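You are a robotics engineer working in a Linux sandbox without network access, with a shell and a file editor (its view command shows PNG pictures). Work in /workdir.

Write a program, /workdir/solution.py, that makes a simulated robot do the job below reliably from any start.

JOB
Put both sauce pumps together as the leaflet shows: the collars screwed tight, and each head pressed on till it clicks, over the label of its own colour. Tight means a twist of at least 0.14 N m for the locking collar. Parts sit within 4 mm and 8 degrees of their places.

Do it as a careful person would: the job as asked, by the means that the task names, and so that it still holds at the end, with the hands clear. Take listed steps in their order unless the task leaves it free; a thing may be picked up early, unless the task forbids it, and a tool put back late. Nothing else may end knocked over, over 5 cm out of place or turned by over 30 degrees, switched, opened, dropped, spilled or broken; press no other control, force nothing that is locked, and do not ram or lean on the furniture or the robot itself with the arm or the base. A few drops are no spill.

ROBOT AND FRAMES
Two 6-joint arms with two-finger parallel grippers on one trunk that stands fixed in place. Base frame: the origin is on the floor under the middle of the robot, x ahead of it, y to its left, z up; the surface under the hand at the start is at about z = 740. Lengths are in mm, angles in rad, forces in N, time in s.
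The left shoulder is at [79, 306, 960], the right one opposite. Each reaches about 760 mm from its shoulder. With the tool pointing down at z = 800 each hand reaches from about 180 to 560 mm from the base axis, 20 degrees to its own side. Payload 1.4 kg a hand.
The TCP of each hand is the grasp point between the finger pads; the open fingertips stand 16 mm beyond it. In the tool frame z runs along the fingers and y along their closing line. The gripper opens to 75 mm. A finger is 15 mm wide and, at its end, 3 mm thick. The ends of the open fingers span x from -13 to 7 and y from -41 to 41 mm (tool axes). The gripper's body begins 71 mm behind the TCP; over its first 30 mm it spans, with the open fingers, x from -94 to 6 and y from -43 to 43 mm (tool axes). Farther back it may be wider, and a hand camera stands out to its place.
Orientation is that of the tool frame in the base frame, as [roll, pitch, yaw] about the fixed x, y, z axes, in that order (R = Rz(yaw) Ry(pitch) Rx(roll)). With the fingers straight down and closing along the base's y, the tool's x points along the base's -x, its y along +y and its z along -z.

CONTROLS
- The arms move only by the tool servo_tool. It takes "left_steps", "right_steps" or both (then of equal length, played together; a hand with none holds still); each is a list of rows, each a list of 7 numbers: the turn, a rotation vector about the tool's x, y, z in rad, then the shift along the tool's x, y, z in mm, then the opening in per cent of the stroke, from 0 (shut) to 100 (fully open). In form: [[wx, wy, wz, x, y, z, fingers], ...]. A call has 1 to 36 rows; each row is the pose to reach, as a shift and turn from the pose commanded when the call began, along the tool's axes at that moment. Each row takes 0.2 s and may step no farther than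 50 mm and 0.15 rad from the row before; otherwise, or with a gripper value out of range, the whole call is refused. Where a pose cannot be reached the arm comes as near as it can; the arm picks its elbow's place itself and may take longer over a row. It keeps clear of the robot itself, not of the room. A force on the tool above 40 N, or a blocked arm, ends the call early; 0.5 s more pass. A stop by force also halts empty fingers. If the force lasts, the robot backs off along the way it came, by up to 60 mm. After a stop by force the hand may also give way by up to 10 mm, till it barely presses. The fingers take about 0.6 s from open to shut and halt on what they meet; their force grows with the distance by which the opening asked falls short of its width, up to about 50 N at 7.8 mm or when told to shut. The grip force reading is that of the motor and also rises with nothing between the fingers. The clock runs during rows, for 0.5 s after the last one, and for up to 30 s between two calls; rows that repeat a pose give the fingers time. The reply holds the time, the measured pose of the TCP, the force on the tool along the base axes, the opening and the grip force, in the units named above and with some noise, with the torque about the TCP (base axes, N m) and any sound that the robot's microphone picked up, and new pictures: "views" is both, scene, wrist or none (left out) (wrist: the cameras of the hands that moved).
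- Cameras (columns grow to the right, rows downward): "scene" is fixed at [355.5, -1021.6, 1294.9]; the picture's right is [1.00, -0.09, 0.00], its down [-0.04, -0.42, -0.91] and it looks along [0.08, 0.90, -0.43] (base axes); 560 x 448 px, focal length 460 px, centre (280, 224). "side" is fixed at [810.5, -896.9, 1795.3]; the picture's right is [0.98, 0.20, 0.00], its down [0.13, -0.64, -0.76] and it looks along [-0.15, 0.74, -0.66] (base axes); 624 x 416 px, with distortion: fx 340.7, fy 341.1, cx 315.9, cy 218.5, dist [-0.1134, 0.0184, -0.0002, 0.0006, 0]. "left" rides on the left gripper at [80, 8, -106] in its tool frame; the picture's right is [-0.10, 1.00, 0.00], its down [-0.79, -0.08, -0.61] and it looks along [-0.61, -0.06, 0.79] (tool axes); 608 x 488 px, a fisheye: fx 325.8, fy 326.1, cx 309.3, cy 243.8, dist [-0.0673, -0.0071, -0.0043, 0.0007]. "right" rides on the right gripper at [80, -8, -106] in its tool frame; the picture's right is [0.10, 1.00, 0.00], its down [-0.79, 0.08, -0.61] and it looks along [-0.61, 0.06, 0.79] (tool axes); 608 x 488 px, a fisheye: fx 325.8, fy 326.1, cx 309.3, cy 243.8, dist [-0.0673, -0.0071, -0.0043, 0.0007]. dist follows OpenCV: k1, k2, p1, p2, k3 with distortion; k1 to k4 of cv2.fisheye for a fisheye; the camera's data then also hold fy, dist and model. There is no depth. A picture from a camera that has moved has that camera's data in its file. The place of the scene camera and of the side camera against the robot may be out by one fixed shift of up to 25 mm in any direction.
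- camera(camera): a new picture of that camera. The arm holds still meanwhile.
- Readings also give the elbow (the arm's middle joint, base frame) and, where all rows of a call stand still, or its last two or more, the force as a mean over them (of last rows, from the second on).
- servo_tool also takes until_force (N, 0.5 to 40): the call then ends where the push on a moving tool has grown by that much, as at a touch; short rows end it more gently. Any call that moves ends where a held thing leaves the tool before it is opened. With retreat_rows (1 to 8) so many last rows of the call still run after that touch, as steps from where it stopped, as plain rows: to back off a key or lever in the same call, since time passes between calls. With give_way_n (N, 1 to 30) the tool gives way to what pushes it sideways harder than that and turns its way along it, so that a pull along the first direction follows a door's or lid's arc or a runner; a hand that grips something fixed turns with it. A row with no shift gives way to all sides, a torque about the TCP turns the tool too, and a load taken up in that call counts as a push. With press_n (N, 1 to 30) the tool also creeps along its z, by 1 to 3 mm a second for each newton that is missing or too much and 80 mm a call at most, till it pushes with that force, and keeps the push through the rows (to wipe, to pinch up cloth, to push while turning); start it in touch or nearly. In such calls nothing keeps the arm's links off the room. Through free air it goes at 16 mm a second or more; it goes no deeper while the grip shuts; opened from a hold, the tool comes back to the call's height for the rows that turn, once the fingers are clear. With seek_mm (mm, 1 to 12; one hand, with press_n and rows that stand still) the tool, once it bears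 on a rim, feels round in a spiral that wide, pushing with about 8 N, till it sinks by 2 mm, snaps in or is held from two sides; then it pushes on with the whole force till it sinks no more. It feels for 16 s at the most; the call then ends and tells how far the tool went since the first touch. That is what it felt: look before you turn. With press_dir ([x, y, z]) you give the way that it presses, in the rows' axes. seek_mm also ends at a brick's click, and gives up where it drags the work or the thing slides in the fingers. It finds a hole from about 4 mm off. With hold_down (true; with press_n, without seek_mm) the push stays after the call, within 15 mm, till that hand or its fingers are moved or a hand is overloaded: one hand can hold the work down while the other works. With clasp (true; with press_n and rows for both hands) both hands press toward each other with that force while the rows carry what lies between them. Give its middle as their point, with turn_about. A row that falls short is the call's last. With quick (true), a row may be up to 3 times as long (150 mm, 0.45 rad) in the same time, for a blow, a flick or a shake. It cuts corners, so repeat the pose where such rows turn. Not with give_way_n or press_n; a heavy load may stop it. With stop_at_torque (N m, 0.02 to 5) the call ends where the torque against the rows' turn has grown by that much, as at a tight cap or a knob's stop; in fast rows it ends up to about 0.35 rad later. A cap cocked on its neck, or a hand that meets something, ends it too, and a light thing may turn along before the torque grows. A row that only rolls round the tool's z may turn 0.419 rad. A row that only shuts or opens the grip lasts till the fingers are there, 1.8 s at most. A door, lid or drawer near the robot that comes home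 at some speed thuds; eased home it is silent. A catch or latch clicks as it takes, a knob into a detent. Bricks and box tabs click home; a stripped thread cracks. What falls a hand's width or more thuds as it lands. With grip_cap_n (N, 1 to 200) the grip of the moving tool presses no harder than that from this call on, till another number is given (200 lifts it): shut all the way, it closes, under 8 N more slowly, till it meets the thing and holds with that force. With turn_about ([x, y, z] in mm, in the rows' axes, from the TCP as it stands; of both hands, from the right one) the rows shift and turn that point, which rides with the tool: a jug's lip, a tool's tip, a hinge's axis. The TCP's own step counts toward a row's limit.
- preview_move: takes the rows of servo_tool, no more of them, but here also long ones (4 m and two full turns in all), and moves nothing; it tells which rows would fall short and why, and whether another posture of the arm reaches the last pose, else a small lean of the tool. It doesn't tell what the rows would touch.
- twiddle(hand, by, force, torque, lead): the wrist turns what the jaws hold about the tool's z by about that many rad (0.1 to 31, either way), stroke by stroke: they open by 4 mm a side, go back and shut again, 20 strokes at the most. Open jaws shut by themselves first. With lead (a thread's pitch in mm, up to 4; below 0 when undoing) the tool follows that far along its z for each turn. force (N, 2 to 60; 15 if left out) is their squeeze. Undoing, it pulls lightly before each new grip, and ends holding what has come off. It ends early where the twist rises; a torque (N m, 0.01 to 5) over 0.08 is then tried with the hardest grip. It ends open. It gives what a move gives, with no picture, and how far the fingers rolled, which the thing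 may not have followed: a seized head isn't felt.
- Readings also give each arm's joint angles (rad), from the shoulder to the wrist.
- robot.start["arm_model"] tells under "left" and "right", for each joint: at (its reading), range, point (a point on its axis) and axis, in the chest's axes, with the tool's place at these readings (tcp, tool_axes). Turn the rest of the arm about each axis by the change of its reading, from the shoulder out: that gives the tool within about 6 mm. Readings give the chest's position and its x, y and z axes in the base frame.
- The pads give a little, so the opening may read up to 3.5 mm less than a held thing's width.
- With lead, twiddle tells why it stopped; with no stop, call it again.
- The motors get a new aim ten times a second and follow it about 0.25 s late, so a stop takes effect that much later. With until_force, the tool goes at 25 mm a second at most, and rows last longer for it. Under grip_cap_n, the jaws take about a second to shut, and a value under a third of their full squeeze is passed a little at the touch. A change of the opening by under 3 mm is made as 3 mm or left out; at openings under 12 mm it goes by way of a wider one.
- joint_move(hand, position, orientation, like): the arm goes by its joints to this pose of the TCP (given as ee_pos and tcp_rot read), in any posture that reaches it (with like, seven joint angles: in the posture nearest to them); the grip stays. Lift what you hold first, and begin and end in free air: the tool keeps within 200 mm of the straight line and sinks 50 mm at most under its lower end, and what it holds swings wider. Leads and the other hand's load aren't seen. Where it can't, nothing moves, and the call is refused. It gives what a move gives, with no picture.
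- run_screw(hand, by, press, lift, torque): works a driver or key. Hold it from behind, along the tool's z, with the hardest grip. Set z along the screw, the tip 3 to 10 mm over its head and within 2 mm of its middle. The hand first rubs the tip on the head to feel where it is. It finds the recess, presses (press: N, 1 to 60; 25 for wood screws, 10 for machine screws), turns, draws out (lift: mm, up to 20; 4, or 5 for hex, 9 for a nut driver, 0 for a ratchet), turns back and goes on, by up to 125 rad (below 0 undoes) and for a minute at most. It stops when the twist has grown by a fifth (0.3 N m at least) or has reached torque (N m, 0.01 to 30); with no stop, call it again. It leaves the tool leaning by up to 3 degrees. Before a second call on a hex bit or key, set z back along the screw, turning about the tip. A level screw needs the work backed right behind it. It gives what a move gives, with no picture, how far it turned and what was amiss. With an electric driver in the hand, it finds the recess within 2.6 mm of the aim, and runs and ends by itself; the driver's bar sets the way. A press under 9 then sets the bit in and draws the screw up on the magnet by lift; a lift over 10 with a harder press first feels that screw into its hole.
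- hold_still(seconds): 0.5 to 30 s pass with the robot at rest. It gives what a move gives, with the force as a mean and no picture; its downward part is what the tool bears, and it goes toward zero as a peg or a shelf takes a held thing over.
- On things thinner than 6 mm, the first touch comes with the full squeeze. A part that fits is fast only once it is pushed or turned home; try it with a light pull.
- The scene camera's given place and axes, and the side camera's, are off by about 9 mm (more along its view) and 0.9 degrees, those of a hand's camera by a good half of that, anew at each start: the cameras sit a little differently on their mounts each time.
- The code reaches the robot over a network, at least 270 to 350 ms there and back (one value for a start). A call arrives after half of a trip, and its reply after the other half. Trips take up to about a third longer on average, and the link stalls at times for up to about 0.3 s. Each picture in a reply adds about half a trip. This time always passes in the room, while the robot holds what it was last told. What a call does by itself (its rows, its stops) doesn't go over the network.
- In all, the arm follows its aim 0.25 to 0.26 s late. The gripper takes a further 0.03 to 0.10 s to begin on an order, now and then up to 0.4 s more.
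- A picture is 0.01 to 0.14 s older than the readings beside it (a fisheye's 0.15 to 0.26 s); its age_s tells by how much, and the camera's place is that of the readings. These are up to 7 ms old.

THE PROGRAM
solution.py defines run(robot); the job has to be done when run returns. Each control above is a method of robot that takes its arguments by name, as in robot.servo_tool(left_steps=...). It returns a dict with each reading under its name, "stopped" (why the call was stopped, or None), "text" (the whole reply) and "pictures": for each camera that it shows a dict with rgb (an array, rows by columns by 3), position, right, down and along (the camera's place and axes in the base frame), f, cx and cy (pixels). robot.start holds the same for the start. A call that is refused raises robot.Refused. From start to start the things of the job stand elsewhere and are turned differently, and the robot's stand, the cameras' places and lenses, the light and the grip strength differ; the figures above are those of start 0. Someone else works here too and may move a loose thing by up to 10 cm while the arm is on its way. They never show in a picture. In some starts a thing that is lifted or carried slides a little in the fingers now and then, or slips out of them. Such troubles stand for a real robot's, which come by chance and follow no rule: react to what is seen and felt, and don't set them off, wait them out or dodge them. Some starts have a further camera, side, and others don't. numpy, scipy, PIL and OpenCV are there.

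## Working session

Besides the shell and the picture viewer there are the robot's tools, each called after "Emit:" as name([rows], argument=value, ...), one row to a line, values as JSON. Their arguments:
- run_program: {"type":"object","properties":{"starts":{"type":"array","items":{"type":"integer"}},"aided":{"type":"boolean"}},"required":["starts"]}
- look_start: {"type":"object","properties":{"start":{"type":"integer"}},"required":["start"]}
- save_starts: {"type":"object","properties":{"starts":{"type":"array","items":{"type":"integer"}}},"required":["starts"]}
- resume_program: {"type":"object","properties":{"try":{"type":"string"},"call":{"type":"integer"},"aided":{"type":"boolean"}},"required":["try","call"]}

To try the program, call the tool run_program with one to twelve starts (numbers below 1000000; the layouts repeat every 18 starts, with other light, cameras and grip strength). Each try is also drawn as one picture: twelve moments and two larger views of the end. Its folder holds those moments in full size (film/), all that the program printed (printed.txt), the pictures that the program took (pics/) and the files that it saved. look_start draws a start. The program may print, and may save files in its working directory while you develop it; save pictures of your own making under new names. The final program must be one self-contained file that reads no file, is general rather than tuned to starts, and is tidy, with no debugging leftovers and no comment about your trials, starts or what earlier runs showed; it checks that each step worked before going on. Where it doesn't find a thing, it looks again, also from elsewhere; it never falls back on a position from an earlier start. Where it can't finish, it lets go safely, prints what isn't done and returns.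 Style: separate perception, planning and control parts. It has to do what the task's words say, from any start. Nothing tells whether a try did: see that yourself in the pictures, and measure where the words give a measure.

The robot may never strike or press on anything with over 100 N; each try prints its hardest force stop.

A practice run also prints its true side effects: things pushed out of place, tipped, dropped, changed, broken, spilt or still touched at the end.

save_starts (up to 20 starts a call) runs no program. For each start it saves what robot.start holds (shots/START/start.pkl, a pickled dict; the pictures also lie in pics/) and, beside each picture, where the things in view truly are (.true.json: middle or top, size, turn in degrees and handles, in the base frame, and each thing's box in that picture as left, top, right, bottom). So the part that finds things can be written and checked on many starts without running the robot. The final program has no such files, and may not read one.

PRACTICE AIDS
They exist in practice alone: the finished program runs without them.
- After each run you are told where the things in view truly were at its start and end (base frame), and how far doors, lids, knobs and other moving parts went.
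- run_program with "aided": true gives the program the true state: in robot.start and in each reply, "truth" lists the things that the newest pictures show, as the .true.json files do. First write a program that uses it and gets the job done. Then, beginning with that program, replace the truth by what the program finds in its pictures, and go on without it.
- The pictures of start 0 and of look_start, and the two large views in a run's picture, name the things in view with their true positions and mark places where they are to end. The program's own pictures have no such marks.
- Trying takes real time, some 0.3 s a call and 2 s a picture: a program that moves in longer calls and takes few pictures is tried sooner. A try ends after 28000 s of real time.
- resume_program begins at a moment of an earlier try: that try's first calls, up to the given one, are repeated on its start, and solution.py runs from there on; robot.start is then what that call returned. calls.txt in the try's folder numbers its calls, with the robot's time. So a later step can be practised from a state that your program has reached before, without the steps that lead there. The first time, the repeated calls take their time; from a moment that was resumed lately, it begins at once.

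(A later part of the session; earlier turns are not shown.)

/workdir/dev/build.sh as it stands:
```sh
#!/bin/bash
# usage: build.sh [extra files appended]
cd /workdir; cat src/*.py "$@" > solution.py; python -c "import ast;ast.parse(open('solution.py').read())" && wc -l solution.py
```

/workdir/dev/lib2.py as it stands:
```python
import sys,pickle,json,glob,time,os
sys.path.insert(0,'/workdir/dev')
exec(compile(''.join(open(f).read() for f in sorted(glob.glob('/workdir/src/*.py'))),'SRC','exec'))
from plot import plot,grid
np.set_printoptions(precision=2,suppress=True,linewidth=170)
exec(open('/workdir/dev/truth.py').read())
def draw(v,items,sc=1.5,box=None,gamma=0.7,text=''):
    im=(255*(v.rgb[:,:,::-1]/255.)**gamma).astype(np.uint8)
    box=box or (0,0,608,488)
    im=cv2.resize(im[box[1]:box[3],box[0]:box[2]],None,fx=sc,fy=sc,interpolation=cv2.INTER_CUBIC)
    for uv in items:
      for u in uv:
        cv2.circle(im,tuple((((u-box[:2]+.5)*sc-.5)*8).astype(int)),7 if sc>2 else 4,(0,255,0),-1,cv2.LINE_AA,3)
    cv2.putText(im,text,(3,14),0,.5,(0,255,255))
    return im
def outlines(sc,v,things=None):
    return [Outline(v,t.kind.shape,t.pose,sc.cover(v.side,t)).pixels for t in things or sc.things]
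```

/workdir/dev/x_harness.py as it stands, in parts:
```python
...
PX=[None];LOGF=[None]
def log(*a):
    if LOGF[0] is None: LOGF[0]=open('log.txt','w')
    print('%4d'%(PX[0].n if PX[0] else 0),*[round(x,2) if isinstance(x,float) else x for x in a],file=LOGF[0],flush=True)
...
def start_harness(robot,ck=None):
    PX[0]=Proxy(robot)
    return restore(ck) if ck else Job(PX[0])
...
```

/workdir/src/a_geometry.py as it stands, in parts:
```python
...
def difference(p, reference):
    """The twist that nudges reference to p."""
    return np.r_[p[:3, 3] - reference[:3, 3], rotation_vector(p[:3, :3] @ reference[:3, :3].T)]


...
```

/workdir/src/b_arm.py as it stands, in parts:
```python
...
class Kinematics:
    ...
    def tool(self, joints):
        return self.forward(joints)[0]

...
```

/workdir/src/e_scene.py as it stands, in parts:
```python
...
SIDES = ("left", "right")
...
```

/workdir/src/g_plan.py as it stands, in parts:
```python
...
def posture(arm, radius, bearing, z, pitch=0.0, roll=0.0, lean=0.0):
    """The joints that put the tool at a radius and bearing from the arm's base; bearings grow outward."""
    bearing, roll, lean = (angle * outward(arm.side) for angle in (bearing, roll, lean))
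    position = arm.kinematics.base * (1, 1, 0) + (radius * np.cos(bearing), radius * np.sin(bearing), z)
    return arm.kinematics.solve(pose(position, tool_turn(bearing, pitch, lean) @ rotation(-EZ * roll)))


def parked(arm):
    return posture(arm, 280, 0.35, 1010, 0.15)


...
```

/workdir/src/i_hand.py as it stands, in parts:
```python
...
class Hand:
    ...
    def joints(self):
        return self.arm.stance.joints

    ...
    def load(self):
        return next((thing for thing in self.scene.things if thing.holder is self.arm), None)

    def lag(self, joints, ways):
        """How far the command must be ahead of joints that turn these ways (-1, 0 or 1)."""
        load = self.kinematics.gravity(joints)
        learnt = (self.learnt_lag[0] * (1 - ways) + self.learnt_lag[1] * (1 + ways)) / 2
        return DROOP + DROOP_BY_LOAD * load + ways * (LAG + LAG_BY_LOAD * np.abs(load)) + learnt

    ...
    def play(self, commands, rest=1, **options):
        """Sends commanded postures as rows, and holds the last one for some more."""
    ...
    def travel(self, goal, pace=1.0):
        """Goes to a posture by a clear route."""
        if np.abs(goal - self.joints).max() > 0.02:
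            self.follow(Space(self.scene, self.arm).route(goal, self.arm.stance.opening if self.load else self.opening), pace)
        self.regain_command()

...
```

```bash
cd /workdir; python - <<'E'
import pickle,numpy as np
np.set_printoptions(precision=1,suppress=True,linewidth=200,formatter={'float':'{:6.1f}'.format})
rec=pickle.load(open('runs/017_start0/rec.pkl','rb'))
last=None
for tag,s,t,c,q,w,d in rec:
    if tag.startswith('arrive') or (tag=='stair' and last!='stair'): q0=q;t0=t;print()
    last=tag
    print('%-8s %s %5.1f'%(tag,s[0],t-t0),'moved',(q-q0)*1e3,'drive',(c-q-d)*1e3)
E
```

```text
arrive0  l   0.0 moved [   0.0    0.0    0.0    0.0    0.0    0.0] drive [   5.1   23.4   21.0  -22.7  -19.7  -12.5]
hold     l   1.3 moved [   0.2   -0.8    2.0   -1.2    0.0    0.2] drive [   4.9   24.2   19.0  -21.4  -19.7  -12.8]
hold     l   3.1 moved [   0.5    1.3   -0.3    1.0    0.1    0.5] drive [   4.6   22.1   21.3  -23.7  -19.7  -13.1]
hold     l   5.9 moved [   1.1    1.8    1.3   -1.1   -0.1   -0.9] drive [   4.0   21.6   19.7  -21.6  -19.6  -11.6]
hold     l  10.7 moved [   2.2    2.3    3.5   -1.7    1.0    0.2] drive [   2.9   21.1   17.6  -21.0  -20.7  -12.8]
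hold     l  19.5 moved [   2.2    5.4    1.6    1.0   -1.1   -0.8] drive [   2.9   18.0   19.4  -23.7  -18.6  -11.7]
hold     l  36.4 moved [   3.4    5.9    8.5   -4.4   -1.1   -1.6] drive [   1.7   17.5   12.6  -18.3  -18.5  -10.9]

arrive1  l   0.0 moved [   0.0    0.0    0.0    0.0    0.0    0.0] drive [  -6.4  -28.4  -15.2   20.8   18.8   12.4]
hold     l   1.3 moved [  -0.3    0.2   -1.4    1.3   -0.0   -0.3] drive [  -6.0  -28.6  -13.7   19.5   18.8   12.7]
hold     l   3.1 moved [   0.1   -0.8   -0.8    0.6    2.0    0.1] drive [  -6.5  -27.6  -14.4   20.2   16.8   12.3]
hold     l   5.9 moved [  -0.5   -2.1   -0.9   -0.0    2.2    1.5] drive [  -5.8  -26.4  -14.3   20.8   16.6   10.9]
hold     l  10.8 moved [  -0.9   -2.1   -4.1    1.3    2.1    1.1] drive [  -5.5  -26.3  -11.1   19.6   16.7   11.3]
hold     l  19.6 moved [  -3.0   -2.6   -8.8    3.4    1.1    1.0] drive [  -3.4  -25.8   -6.4   17.5   17.7   11.4]
hold     l  36.4 moved [  -3.1   -8.2   -9.0    2.3    3.5    2.8] drive [  -3.2  -20.2   -6.2   18.6   15.3    9.6]

arrive2  l   0.0 moved [   0.0    0.0    0.0    0.0    0.0    0.0] drive [  -5.0  -23.9  -23.2   24.3   17.9   10.6]
relax    l   1.1 moved [   2.5    1.3   -0.8   -0.5   -2.0   -0.5] drive [  -2.5   -1.3    0.8    0.5    2.0    0.5]
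hold     l   2.4 moved [   2.6    0.9   -0.2   -0.7   -2.0   -0.4] drive [  -2.6   -0.9    0.2    0.7    2.0    0.4]
hold     l   4.2 moved [   2.6    0.9   -0.2   -0.7   -2.0   -0.4] drive [  -2.6   -0.9    0.2    0.7    2.0    0.4]
hold     l   7.0 moved [   2.4    0.6   -0.2   -0.4   -2.1   -0.6] drive [  -2.4   -0.6    0.2    0.4    2.1    0.6]
hold     l  11.8 moved [   2.4    0.6   -0.2   -0.4   -2.1   -0.6] drive [  -2.4   -0.6    0.2    0.4    2.1    0.6]
hold     l  20.7 moved [   2.2    0.4   -0.6    0.2   -2.0    0.2] drive [  -2.2   -0.4    0.6   -0.2    2.0   -0.2]
hold     l  37.5 moved [   3.2   -0.4   -0.5    0.9    0.1    1.2] drive [  -3.2    0.4    0.5   -0.9   -0.1   -1.2]

arrive3  l   0.0 moved [   0.0    0.0    0.0    0.0    0.0    0.0] drive [   6.6   21.9   23.4  -28.0  -21.0  -14.8]
relax    l   1.0 moved [  -2.4   -1.3    0.8   -0.5    1.9   -1.4] drive [   2.4    1.3   -0.8    0.5   -1.9    1.4]
hold     l   2.4 moved [  -2.6   -1.5    1.2   -0.6    1.9   -1.6] drive [   2.6    1.5   -1.2    0.7   -1.9    1.6]
hold     l   4.2 moved [  -2.5   -1.9    1.8   -0.9    1.9   -1.5] drive [   2.5    1.9   -1.8    0.9   -1.9    1.5]
hold     l   7.0 moved [  -2.4   -2.3    2.8   -1.5    1.9   -1.4] drive [   2.4    2.3   -2.8    1.5   -1.9    1.4]
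hold     l  11.8 moved [  -2.5   -2.9    3.8   -1.9    1.9   -1.5] drive [   2.5    2.9   -3.8    1.9   -1.9    1.5]
hold     l  20.6 moved [  -2.3   -3.7    5.1   -2.3    1.9   -1.3] drive [   2.3    3.7   -5.1    2.3   -1.9    1.3]
hold     l  37.4 moved [  -1.7   -5.0    7.9   -2.9    2.0    0.3] drive [   1.7    5.0   -7.9    2.9   -2.0   -0.3]

stair    l   0.0 moved [   0.0    0.0    0.0    0.0    0.0    0.0] drive [   1.5    6.5   -5.7    6.0    0.6    2.5]
stair    l   1.0 moved [  -0.5    0.2    0.1   -0.3    0.1    1.5] drive [   3.0    7.4   -3.0    9.2    3.0    3.1]
stair    l   2.0 moved [   1.2   -0.6    1.3   -0.7    2.1    1.2] drive [   2.4    9.4   -1.5   12.6    3.6    5.6]
stair    l   3.0 moved [   1.2   -0.5    1.7   -1.1    2.1    1.2] drive [   3.5   10.5    0.9   15.9    6.1    7.8]
stair    l   4.0 moved [   0.7    2.6   -4.3    3.7    2.1    0.7] drive [   5.1    8.6    9.6   14.0    8.7   10.4]
stair    l   5.0 moved [   0.9    1.8   -2.7    2.9    2.1    0.9] drive [   6.0   10.5   10.7   17.8   11.3   12.4]
stair    l   6.0 moved [   1.9    3.5   -4.8    5.3    4.4    4.9] drive [   6.1   10.0   15.6   18.2   11.5   10.5]
stair    l   7.1 moved [   1.4    1.9   -1.9    4.0    2.6    6.4] drive [   7.6   12.8   15.4   22.5   15.9   11.1]
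stair    l   8.1 moved [   5.1    1.3    2.5    3.3    5.0   12.0] drive [   5.0   14.5   13.8   26.1   16.0    7.7]
stair    l   9.2 moved [   6.0    1.0    9.6    2.6    5.0   13.0] drive [   5.2   16.0    9.5   29.7   18.5    8.8]
stair    l  10.2 moved [   6.6    1.9    8.5    9.9    5.2   16.6] drive [   5.6   16.3   13.4   25.3   20.9    7.4]
stair    l  11.3 moved [   7.9    0.8   10.2   12.3   10.0   15.8] drive [   5.5   18.6   14.5   25.7   18.6   10.3]
stair    l  12.3 moved [   9.8    3.1    9.4   22.9   14.2   21.8] drive [   4.6   17.4   18.0   17.9   17.0    6.5]
stair    l  13.3 moved [   8.4    2.5   18.6   23.3   12.9   20.4] drive [   7.1   19.2   11.7   20.4   20.8   10.0]
stair    l  14.3 moved [   8.4    3.7   17.4   25.3   12.8   20.4] drive [   6.0   16.8   10.2   15.4   18.3    7.9]
stair    l  15.4 moved [   8.6    2.8   19.0   22.6   12.9   20.6] drive [   4.7   16.6    5.8   15.2   15.7    5.5]
stair    l  16.4 moved [   8.6    2.8   19.0   22.6   12.9   20.6] drive [   3.6   15.4    3.0   12.3   13.2    3.4]
stair    l  17.4 moved [   8.2    3.3   18.1   23.0   12.9   20.2] drive [   3.0   13.7    1.2    9.0   10.6    1.7]
stair    l  18.4 moved [   7.0    3.7   17.6   23.2   11.9   21.0] drive [   3.1   12.2   -1.0    5.9    9.1   -1.3]
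stair    l  19.4 moved [   8.0    1.8   20.3   20.4   14.0   22.0] drive [   1.0   12.9   -6.5    5.8    4.4   -4.4]
stair    l  20.5 moved [   6.8    2.3   19.5   20.6   11.9   20.8] drive [   1.2   11.2   -8.4    2.7    3.9   -5.4]
stair    l  21.5 moved [   7.7    2.5   18.8   21.1   11.9   19.7] drive [  -0.8    9.8  -10.5   -0.8    1.4   -6.4]
stair    l  22.5 moved [   6.2    2.1   18.9   20.4   11.9   20.2] drive [  -0.4    9.0  -13.3   -3.0   -1.2   -9.1]
stair    l  23.6 moved [   5.9    3.3   18.1   19.9   11.9   19.9] drive [  -1.2    6.6  -15.3   -5.4   -3.7  -10.9]
stair    l  24.6 moved [   4.1    1.9   15.6   19.9   10.0   19.1] drive [  -0.5    6.9  -15.5   -8.3   -4.3  -12.3]
stair    l  25.6 moved [   3.9    3.8    8.5   22.0   10.1   19.8] drive [  -1.3    3.8  -11.2  -13.3   -7.0  -15.2]
stair    l  26.6 moved [   4.2    3.3    8.0   21.0    9.7   13.2] drive [  -2.7    3.2  -13.4  -15.2   -9.1  -10.7]
stair    l  27.6 moved [   3.9    1.4    8.6   15.2    9.8   12.9] drive [  -3.5    3.9  -16.9  -12.3  -11.8  -12.5]
stair    l  28.7 moved [   3.6    3.0    0.2   15.1   10.0   13.6] drive [  -4.3    1.1  -11.2  -15.0  -14.5  -15.3]
stair    l  29.7 moved [   3.1    3.6   -6.4   16.0    7.8   11.0] drive [  -4.9   -0.6   -7.4  -18.9  -14.9  -15.0]
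stair    l  30.7 moved [   3.5    2.0   -5.0   14.0    9.4    5.5] drive [  -6.4   -0.2  -11.7  -19.8  -19.1  -11.6]
stair    l  31.7 moved [   2.4    3.9   -9.0   13.2    7.3    4.3] drive [  -6.3   -3.3  -10.3  -21.8  -19.5  -12.5]
stair    l  32.8 moved [   2.4    3.1   -8.7   11.6    7.2    2.4] drive [  -7.4   -3.6  -13.5  -23.2  -21.9  -12.7]
stair    l  33.8 moved [   0.3    1.4   -5.6    1.2    3.8   -1.6] drive [  -6.4   -3.1  -19.4  -15.6  -21.1  -10.8]
stair    l  34.8 moved [   0.5    1.4  -11.8    0.3    3.9   -1.5] drive [  -7.7   -4.3  -15.9  -17.6  -23.7  -13.2]
stair    l  36.0 moved [   0.2    2.5  -14.4   -5.1   -1.3   -2.8] drive [  -8.4   -6.6  -16.1  -15.0  -21.1  -13.9]
stair    l  37.0 moved [  -0.5    1.2  -15.0   -8.2   -2.6   -5.5] drive [  -8.8   -6.4  -18.3  -14.8  -22.3  -13.4]
stair    l  38.0 moved [  -3.3    2.0  -19.0  -10.0   -6.2  -10.3] drive [  -7.1   -8.4  -17.0  -15.9  -21.3  -10.8]
stair    l  39.1 moved [  -4.0    1.4  -18.6  -11.8   -8.3  -11.0] drive [  -7.4   -9.0  -20.2  -17.0  -21.7  -12.2]
stair    l  40.1 moved [  -5.3    2.4  -26.5  -11.9  -11.7  -12.2] drive [  -7.2  -11.2  -15.1  -19.8  -20.9  -13.1]
stair    l  41.1 moved [  -6.5    0.8  -31.9  -13.8  -14.2  -15.4] drive [  -7.2  -10.7  -12.5  -20.7  -20.9  -12.2]
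stair    l  42.1 moved [  -9.1    0.4  -32.6  -19.6  -17.7  -18.0] drive [  -5.6  -11.4  -14.6  -17.8  -20.0  -11.7]

arrive0  r   0.0 moved [   0.0    0.0    0.0    0.0    0.0    0.0] drive [   6.8   30.9   13.8   22.1   17.4   17.5]
hold     r   1.3 moved [   0.1    1.8   -1.9    2.1    0.0    0.1] drive [   6.7   29.1   15.8   20.0   17.3   17.4]
hold     r   3.2 moved [   0.5    0.7    0.7    0.6    0.1    0.5] drive [   6.4   30.2   13.1   21.4   17.3   17.1]
hold     r   6.0 moved [   1.8    1.8    1.1    1.1    1.4    1.8] drive [   5.1   29.1   12.8   20.9   16.0   15.8]
hold     r  10.8 moved [   2.3    2.7    2.6    1.6    2.5    3.2] drive [   4.6   28.1   11.3   20.4   14.8   14.3]
hold     r  19.6 moved [   2.7    2.0    7.6    0.4    2.5    2.7] drive [   4.1   28.9    6.3   21.6   14.8   14.8]
hold     r  36.4 moved [   3.9    6.5    8.0    3.5    2.6    2.8] drive [   3.0   24.4    6.0   18.5   14.8   14.7]

arrive1  r   0.0 moved [   0.0    0.0    0.0    0.0    0.0    0.0] drive [  -5.2  -30.3  -12.2  -21.2  -17.8  -12.7]
hold     r   1.3 moved [   0.2   -2.4   -0.4   -7.2    2.0    0.2] drive [  -5.4  -27.8  -11.8  -13.9  -19.8  -12.9]
hold     r   3.2 moved [  -0.8   -1.6   -2.8   -5.5   -0.1   -0.8] drive [  -4.4  -28.6   -9.4  -15.6  -17.7  -11.9]
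hold     r   6.0 moved [  -1.1   -3.7   -0.9   -7.4   -0.1   -1.1] drive [  -4.1  -26.6  -11.3  -13.7  -17.6  -11.5]
hold     r  10.8 moved [  -1.2   -4.9   -1.5   -7.6   -0.0   -0.2] drive [  -4.1  -25.4  -10.8  -13.4  -17.8  -12.5]
hold     r  19.6 moved [  -2.2   -6.7   -2.8   -7.5   -0.0   -0.2] drive [  -3.0  -23.6   -9.5  -13.5  -17.7  -12.4]
hold     r  36.4 moved [  -4.2  -10.5   -3.9   -9.6   -1.3   -2.2] drive [  -1.0  -19.8   -8.4  -11.4  -16.5  -10.4]

arrive2  r   0.0 moved [   0.0    0.0    0.0    0.0    0.0    0.0] drive [   5.5   25.1  -12.3   16.2   17.2  -15.1]
relax    r   1.0 moved [  -2.3   -1.6   -0.6   -1.8   -0.8    1.7] drive [   2.3    1.6    0.6    1.9    0.8   -1.7]
hold     r   2.4 moved [  -3.0   -1.6   -1.0   -1.4   -2.9    1.0] drive [   3.0    1.6    1.0    1.5    2.9   -1.0]
hold     r   4.1 moved [  -3.2   -2.3   -0.3   -2.4   -2.9    0.8] drive [   3.2    2.3    0.3    2.4    2.9   -0.8]
hold     r   7.0 moved [  -3.1   -1.7   -1.7   -1.6   -2.9    0.9] drive [   3.1    1.7    1.6    1.7    2.9   -0.9]
hold     r  11.8 moved [  -3.0   -1.1   -3.0   -0.9   -2.9    1.0] drive [   3.0    1.1    3.0    0.9    2.9   -1.0]
hold     r  20.6 moved [  -2.3   -1.9   -1.9   -3.2   -0.8    1.7] drive [   2.3    1.9    1.9    3.2    0.8   -1.7]
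hold     r  37.4 moved [  -2.2   -0.3   -5.7   -1.0   -0.8    1.8] drive [   2.2    0.3    5.6    1.1    0.8   -1.8]

arrive3  r   0.0 moved [   0.0    0.0    0.0    0.0    0.0    0.0] drive [  -6.3  -25.2   14.2  -18.9  -21.8   16.5]
relax    r   1.1 moved [   0.9    1.2    0.2    0.6    2.0   -0.1] drive [  -0.9   -1.2   -0.2   -0.6   -2.0    0.1]
hold     r   2.4 moved [   0.7    1.0    0.6    0.4    2.0   -0.3] drive [  -0.7   -1.0   -0.5   -0.4   -2.0    0.3]
hold     r   4.2 moved [   0.3    1.2    1.4   -0.6    1.9   -0.7] drive [  -0.3   -1.2   -1.4    0.6   -1.9    0.7]
hold     r   7.0 moved [   0.2    0.6    2.4   -1.0    1.9   -0.7] drive [  -0.2   -0.6   -2.4    1.0   -1.9    0.7]
hold     r  11.8 moved [   0.8    0.7    2.6   -0.4    2.0   -0.2] drive [  -0.8   -0.7   -2.6    0.4   -2.0    0.2]
hold     r  20.6 moved [   0.7    0.0    2.9   -0.9    2.0   -0.3] drive [  -0.7   -0.0   -2.9    0.9   -2.0    0.3]
hold     r  37.4 moved [   0.8   -1.6    3.7   -2.1    2.0   -0.2] drive [  -0.8    1.6   -3.7    2.1   -2.0    0.2]

stair    r   0.0 moved [   0.0    0.0    0.0    0.0    0.0    0.0] drive [  -0.2    1.8   -0.3    3.4    0.7    3.9]
stair    r   1.1 moved [   1.3    0.9   -2.6    1.7    0.1    1.3] drive [  -0.4    2.0    5.0    4.6    3.1    4.7]
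stair    r   2.1 moved [   0.5    1.2   -2.2    3.0    0.1    0.5] drive [   1.5    2.9    7.4    6.3    5.8    7.6]
stair    r   3.1 moved [   1.8    1.5   -2.6    3.1    0.2    1.8] drive [   1.3    3.8   10.6    9.0    8.2    8.5]
stair    r   4.1 moved [   1.1    1.4   -0.8    2.4    0.1    1.1] drive [   3.1    5.0   11.5   12.7   10.8   11.4]
stair    r   5.2 moved [   2.5    1.2    3.5    2.4    0.3    2.4] drive [   2.8    6.5   10.0   15.6   13.2   12.2]
stair    r   6.2 moved [   2.8    1.1   10.7    3.3    0.2    0.8] drive [   3.5    7.7    5.6   17.6   15.9   16.0]
stair    r   7.2 moved [   2.7   -0.3   13.2    2.1    0.4    3.7] drive [   4.7   10.2    5.8   21.7   18.2   15.2]
stair    r   8.2 moved [   4.2    0.6   12.1    4.4    2.5    4.2] drive [   4.2   10.5    9.7   22.3   18.7   16.8]
stair    r   9.2 moved [   3.0    2.2   11.5    7.4    0.6    6.0] drive [   6.6   10.1   13.1   22.2   23.1   17.2]
stair    r  10.3 moved [   3.8    2.0   12.2   11.8    2.7    6.8] drive [   6.8   11.4   15.1   20.6   23.6   18.6]
stair    r  11.3 moved [   3.8    2.3   12.4   14.3    4.9   10.8] drive [   7.9   12.3   17.6   21.0   23.8   16.7]
stair    r  12.3 moved [   4.8    1.5   18.5   16.1   10.0   11.8] drive [   8.0   14.3   14.3   22.1   21.3   17.9]
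stair    r  13.6 moved [   5.1    2.1   23.5   17.5   11.9   11.0] drive [   8.8   14.8   12.1   23.6   22.0   20.8]
stair    r  14.6 moved [   5.5    3.7   21.2   22.3   13.9   12.5] drive [   7.3   12.1   11.7   15.8   17.4   17.2]
stair    r  15.6 moved [   5.4    3.1   21.8   22.3   13.9   12.4] drive [   6.3   11.6    8.4   12.9   14.8   15.1]
stair    r  16.6 moved [   5.6    3.1   20.8   21.4   14.0   12.5] drive [   5.1   10.4    6.7   10.9   12.2   12.8]
stair    r  17.7 moved [   5.4    1.9   23.4   19.9   14.0   12.4] drive [   4.2   10.4    1.3    9.5    9.7   10.8]
stair    r  18.7 moved [   4.4    2.1   23.5   19.6   14.0   13.3] drive [   4.1    9.0   -1.5    6.8    7.1    7.7]
stair    r  19.7 moved [   5.4    1.9   23.4   19.9   14.0   12.4] drive [   2.0    8.0   -4.2    3.6    4.6    6.6]
stair    r  20.8 moved [   4.5    2.6   21.8   20.7   14.0   13.4] drive [   1.8    6.1   -5.4   -0.2    2.0    3.3]
stair    r  21.8 moved [   3.5    2.1   22.4   17.7   12.9   10.4] drive [   1.8    5.5   -8.7   -0.0    0.6    4.2]
stair    r  22.8 moved [   3.6    1.7   23.0   17.5   12.9   10.5] drive [   0.6    4.8  -12.0   -2.7   -2.0    1.9]
stair    r  23.8 moved [   3.6    1.2   20.1   16.9   11.9   10.6] drive [  -0.5    4.1  -11.9   -5.0   -3.5   -0.3]
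stair    r  24.9 moved [   2.6   -0.0   19.3   15.9   12.0   11.5] drive [  -0.6    4.1  -13.9   -6.9   -6.2   -3.4]
stair    r  25.9 moved [   1.9    1.6   11.8   15.8   11.9    9.8] drive [  -0.9    1.4   -9.2   -9.7   -8.6   -3.8]
stair    r  26.9 moved [   1.6    1.2   11.4   15.5   11.9    9.6] drive [  -1.8    0.5  -11.5  -12.3  -11.2   -5.7]
stair    r  28.1 moved [   0.9    0.3    5.8   15.0   11.9    9.9] drive [  -2.1    0.2   -8.7  -14.7  -13.8   -8.1]
stair    r  29.1 moved [  -0.2   -0.5    5.7   13.9   10.9    9.7] drive [  -2.1   -0.1  -11.4  -16.5  -15.3  -10.1]
stair    r  30.1 moved [  -0.9   -0.4    4.9   12.6   10.9    9.1] drive [  -2.5   -1.4  -13.3  -18.1  -17.8  -11.6]
stair    r  31.1 moved [  -1.0    0.6    2.7    1.8    9.9    8.9] drive [  -3.5   -3.5  -14.0  -10.1  -19.4  -13.6]
stair    r  32.2 moved [  -1.3    0.5    3.1    0.5    7.9    8.7] drive [  -4.3   -4.6  -17.1  -11.7  -19.9  -15.5]
stair    r  33.2 moved [  -1.7    0.0    2.6    0.4    4.5    5.3] drive [  -5.0   -5.3  -19.4  -14.6  -19.1  -14.3]
stair    r  34.2 moved [  -1.5   -1.2   -4.5   -0.3    4.6    5.5] drive [  -6.2   -5.2  -15.1  -16.7  -21.7  -16.6]
stair    r  35.2 moved [  -2.9   -1.4   -5.0   -0.5   -2.6    4.1] drive [  -5.9   -6.2  -17.3  -19.4  -17.1  -17.4]
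stair    r  36.3 moved [  -2.2   -1.0   -7.2   -2.8   -4.2   -1.2] drive [  -7.7   -7.8  -17.9  -20.0  -18.0  -14.2]
stair    r  37.3 moved [  -2.8   -1.4  -15.1   -4.5   -4.3   -1.8] drive [  -8.1   -8.5  -12.8  -21.2  -20.4  -15.8]
stair    r  38.3 moved [  -2.6   -0.9  -18.2   -6.9   -3.2   -0.6] drive [  -9.4  -10.2  -12.5  -21.6  -24.1  -19.1]
stair    r  39.3 moved [  -5.8   -3.3  -14.0  -17.6  -10.6   -1.7] drive [  -7.3   -9.0  -19.5  -13.8  -19.2  -20.1]
stair    r  40.3 moved [  -5.5   -3.5  -15.4  -18.1  -11.4   -7.4] drive [  -8.7  -10.0  -20.8  -16.2  -21.0  -16.6]
stair    r  41.4 moved [  -8.6   -1.8  -22.9  -15.1  -18.6   -8.5] drive [  -6.6  -12.8  -16.2  -22.1  -16.3  -17.6]
stair    r  42.4 moved [  -8.3   -3.0  -21.6  -19.2  -19.2  -12.2] drive [  -8.0  -12.8  -20.2  -20.9  -18.3  -16.1]
```

```bash
cd /workdir; cat > dev/x_creep.py <<'E'
def run(robot):
    job=start_harness(robot);R=PX[0];rec=[]
    rng=np.random.default_rng(0)
    try:
        for h in job.hands.values(): h.travel(parked(h.arm))
        for side in SIDES:
            h=job.hands[side];q0=posture(h.arm,400,-0.5,930,0.1)
            h.travel(q0)
            w=np.array([1,1,-1,1,1,1.])
            for name,back,n,hold in (('step15',.015,1,3),('ramp15',.015,4,2),('step30',.03,1,3),('ramp30',.03,4,2)):
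                for k in range(9):
                    e=q0+rng.uniform(-.004,.004,6)
                    ready=e-w*back;a=ready+h.lag(e,-w);b=ready+h.lag(e,w);c=e+h.lag(e,w)
                    h.play([a,a,a,*np.linspace(b,c,n+1)[1:],*[c]*hold,e+h.lag(e,0*w)],rest=0)
                    rec.append((name,side,e,h.joints.copy(),np.array(R.last[side+'_joint angles'])[h.kinematics.indices],difference(h.kinematics.tool(h.joints),h.kinematics.tool(e)),R.last[side+'_tcp_rot'],R.last[side+'_ee_pos']))
            h.travel(parked(h.arm))
    except Exception:
        log(traceback.format_exc())
    pickle.dump(rec,open('rec.pkl','wb'))
E
dev/build.sh dev/x_harness.py dev/x_creep.py; export OMP_NUM_THREADS=1; python dev/vw.py 016 117,118,124,128 200 2.3 1 2
```

```text
2114 solution.py
```

Emit:
run_program(starts=[0])

```text
start 0: the program ran to its end; ended at 211 s after 78 calls; force stops 0; side effects: none; picture: runs/018_start0/film.png
truly, at the start (base frame, mm): sauce pump stand middle [361.0, -27.0, 765.0], turned -18.0 degrees; sauce jar middle [498.0, 384.0, 796.0], turned -98.0 degrees; jar lid middle [350.0, 403.0, 754.0], turned -98.0 degrees; pump barrel middle [502.0, 300.0, 799.0], turned -98.0 degrees; pump spring middle [453.0, 233.0, 774.0], turned -98.0 degrees; pump piston middle [408.0, 313.0, 788.0], turned -98.0 degrees; sauce jar middle [506.0, -378.0, 796.0], turned 88.0 degrees; jar lid middle [336.0, -351.0, 754.0], turned 16.0 degrees; pump barrel middle [299.0, -495.0, 795.0], turned 175.0 degrees; pump spring middle [463.0, -240.0, 774.0], turned -90.0 degrees; pump piston middle [408.0, -313.0, 788.0], turned -90.0 degrees; locking collar middle [364.0, 250.0, 752.0], turned -8.0 degrees; yellow pump head middle [384.0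, -502.0, 754.0], turned 60.0 degrees; locking collar middle [373.0, -245.0, 752.0], turned 0.0 degrees; red pump head middle [295.0, 310.0, 758.0], turned -98.0 degrees; left sauce pump tray middle [405.0, 326.0, 749.0], turned -98.0 degrees
truly, at the end (base frame, mm): sauce pump stand middle [361.0, -27.0, 765.0], turned -18.0 degrees; sauce jar middle [498.0, 384.0, 796.0], turned -98.0 degrees; jar lid middle [350.0, 403.0, 754.0], turned -98.0 degrees; pump barrel middle [502.0, 300.0, 799.0], turned -98.0 degrees; pump spring middle [453.0, 233.0, 774.0], turned -98.0 degrees; pump piston middle [408.0, 313.0, 788.0], turned -98.0 degrees; sauce jar middle [506.0, -378.0, 796.0], turned 88.0 degrees; jar lid middle [336.0, -351.0, 754.0], turned 16.0 degrees; pump barrel middle [299.0, -495.0, 795.0], turned 175.0 degrees; pump spring middle [463.0, -240.0, 774.0], turned -90.0 degrees; pump piston middle [408.0, -313.0, 788.0], turned -90.0 degrees; locking collar middle [364.0, 250.0, 752.0], turned -8.0 degrees; yellow pump head middle [384.0, -502.0, 754.0], turned 60.0 degrees; locking collar middle [373.0, -245.0, 752.0], turned 0.0 degrees; red pump head middle [295.0, 310.0, 758.0], turned -98.0 degrees; right sauce pump tray middle [403.0, -325.0, 749.0], turned -90.0 degrees
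```

```bash
cd /workdir; python - <<'E'
import pickle,numpy as np,itertools
rec=pickle.load(open('runs/018_start0/rec.pkl','rb'))
for r in rec[:4]: print(r[6],r[7],r[4])
np.set_printoptions(precision=2,suppress=True,linewidth=200,formatter={'float':'{:6.2f}'.format})
for key,g in itertools.groupby(rec,lambda r:r[:2]):
    g=list(g)[1:];E=np.array([r[3]-r[2] for r in g])*1e3;E2=np.array([r[4]-r[2] for r in g])*1e3;D=np.array([r[5] for r in g])
    print(key,'mean',E.mean(0),'sd',E.std(0),'sd(joint read)',E2.std(0),'xyz sd',D[:,:3].std(0))
E
```

```text
[-3.136, 0.11, 2.642] [412.5, 105.9, 931.0] [0.501 0.595 1.232 1.204 1.566 0.002]
[-3.14, 0.096, 2.641] [409.4, 108.2, 930.8] [0.501 0.592 1.239 1.215 1.569 0.   ]
[-3.14, 0.108, 2.641] [410.6, 107.5, 930.0] [0.503 0.583 1.255 1.196 1.569 0.002]
[3.141, 0.116, 2.644] [413.3, 108.7, 933.3] [ 0.496  0.585  1.239  1.203  1.571 -0.002]
('step15', 'left') mean [ -1.07  -6.37   5.22  -2.84  -2.91   1.04] sd [  0.89   2.00   3.49   3.62   1.27   2.10] sd(joint read) [  1.00   1.78   4.38   3.86   1.27   2.10] xyz sd [  0.38   0.55   0.91]
('ramp15', 'left') mean [ -1.96  -0.79  -0.65  -0.45  -3.76   0.74] sd [  0.73   1.89   4.88   3.39   0.86   1.68] sd(joint read) [  0.50   1.62   4.58   2.69   1.14   1.50] xyz sd [  0.47   0.22   0.86]
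('step30', 'left') mean [  0.12  -4.46   3.94  -5.15  -4.11  -0.57] sd [  0.58   3.55   3.54   2.99   1.19   1.07] sd(joint read) [  0.76   3.41   4.10   2.93   1.08   0.75] xyz sd [  0.29   0.37   0.83]
('ramp30', 'left') mean [ -0.64  -4.06   1.98  -2.49  -4.87   0.44] sd [  1.09   3.29   4.95   3.45   1.25   1.24] sd(joint read) [  0.79   3.57   4.62   3.24   0.83   1.08] xyz sd [  0.30   0.28   0.21]
('step15', 'right') mean [ -0.60  -4.76  -0.29  -2.81  -3.66  -7.09] sd [  1.34   4.74   8.70   4.66   0.71   1.25] sd(joint read) [  0.97   4.55   8.11   4.54   0.66   1.09] xyz sd [  0.88   0.65   0.56]
('ramp15', 'right') mean [ -1.65  -4.96   0.91  -3.98  -4.54  -7.56] sd [  0.90   3.74   5.06   3.27   0.58   1.00] sd(joint read) [  1.11   3.50   4.70   3.12   0.45   1.21] xyz sd [  0.48   0.35   0.49]
('step30', 'right') mean [  1.10  -2.47  -2.54  -2.30  -4.40  -8.95] sd [  1.13   3.88   7.03   4.31   1.36   1.19] sd(joint read) [  1.05   3.78   6.76   4.19   1.53   1.55] xyz sd [  0.80   0.48   0.53]
('ramp30', 'right') mean [ -1.41  -4.72   0.29  -4.11  -6.58  -9.03] sd [  1.67   2.11   2.73   2.31   1.77   2.10] sd(joint read) [  1.83   1.64   1.89   1.63   2.00   1.95] xyz sd [  0.54   0.44   0.32]
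```

View /workdir/v/a.jpg

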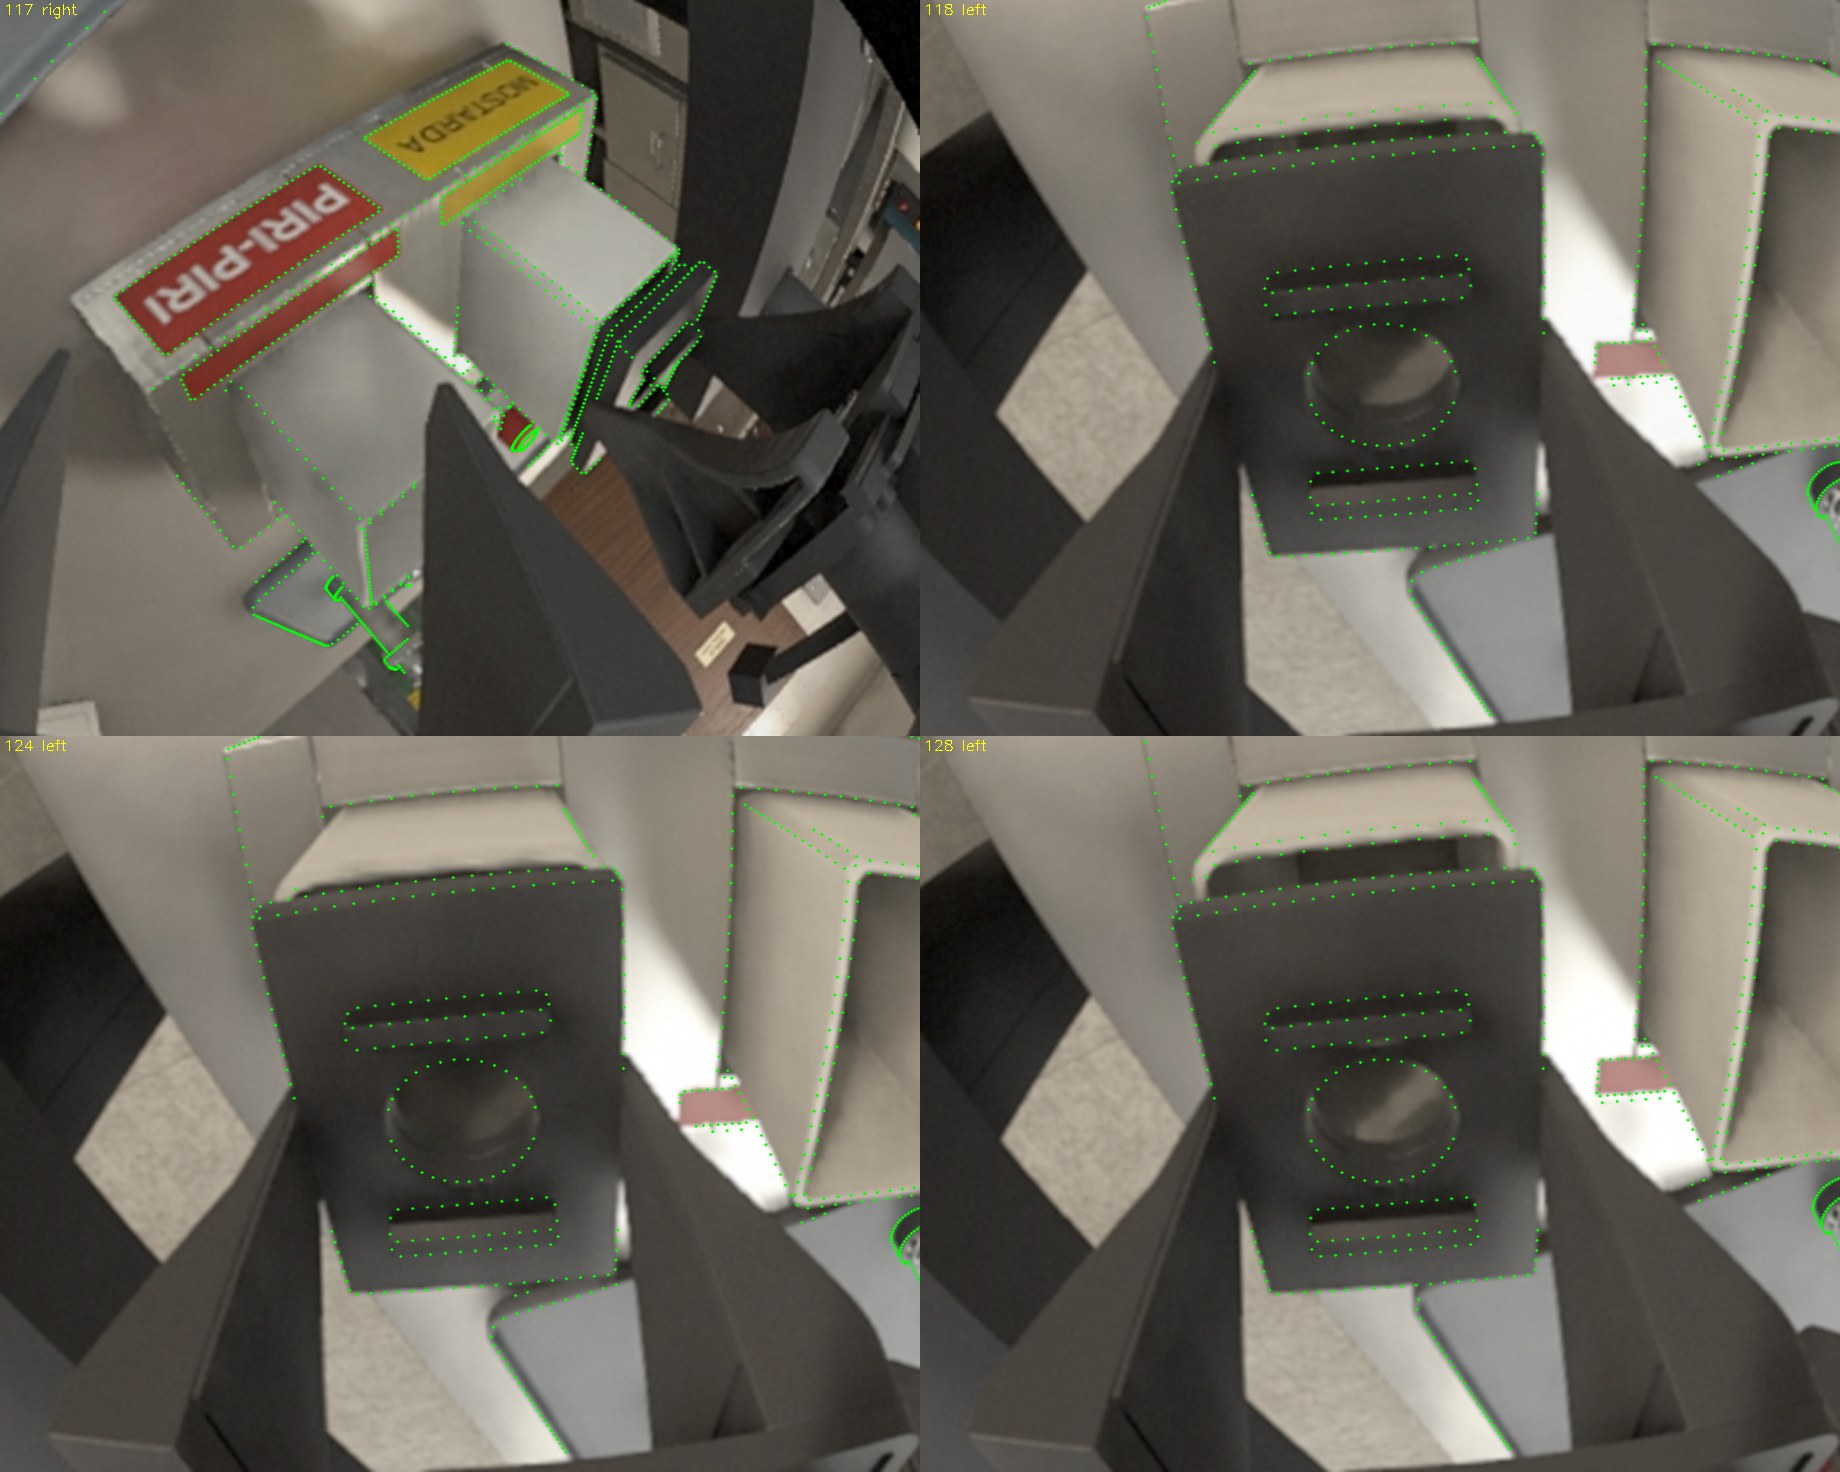

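```bash
cd /workdir; export OMP_NUM_THREADS=1; python dev/vw.py 016 448,456,458,466,470,538 0 1.05 1 3; ls runs/016_start0/film; sed -n 1,3p runs/016_start0/calls.txt;  sed -n 440,470p runs/016_start0/calls.txt | cut -c1-100 | tr '\n' ';'
```

```text
00_190s.png
01_230s.png
02_257s.png
03_310s.png
04_363s.png
05_405s.png
06_479s.png
07_533s.png
08_625s.png
09_734s.png
10_817s.png
11_911s.png
1 2.1 s servo_tool
2 5.0 s servo_tool
3 7.0 s servo_tool
440 714.3 s servo_tool;441 716.5 s servo_tool;442 716.8 s camera;443 718.2 s servo_tool;444 721.4 s servo_tool;445 723.5 s servo_tool;446 723.8 s camera;447 728.3 s servo_tool;448 728.7 s camera;449 734.1 s servo_tool;450 735.3 s servo_tool;451 736.6 s servo_tool;452 736.9 s camera;453 738.4 s servo_tool;454 739.6 s servo_tool;455 741.4 s servo_tool;456 741.8 s camera;457 745.1 s servo_tool;458 745.4 s camera;459 746.9 s servo_tool;460 748.1 s servo_tool;461 749.4 s servo_tool;462 750.6 s servo_tool;463 751.8 s servo_tool;464 753.0 s servo_tool;465 757.1 s servo_tool;466 757.4 s camera;467 758.7 s servo_tool;468 760.7 s servo_tool;469 763.0 s servo_tool;470 763.3 s camera;
```

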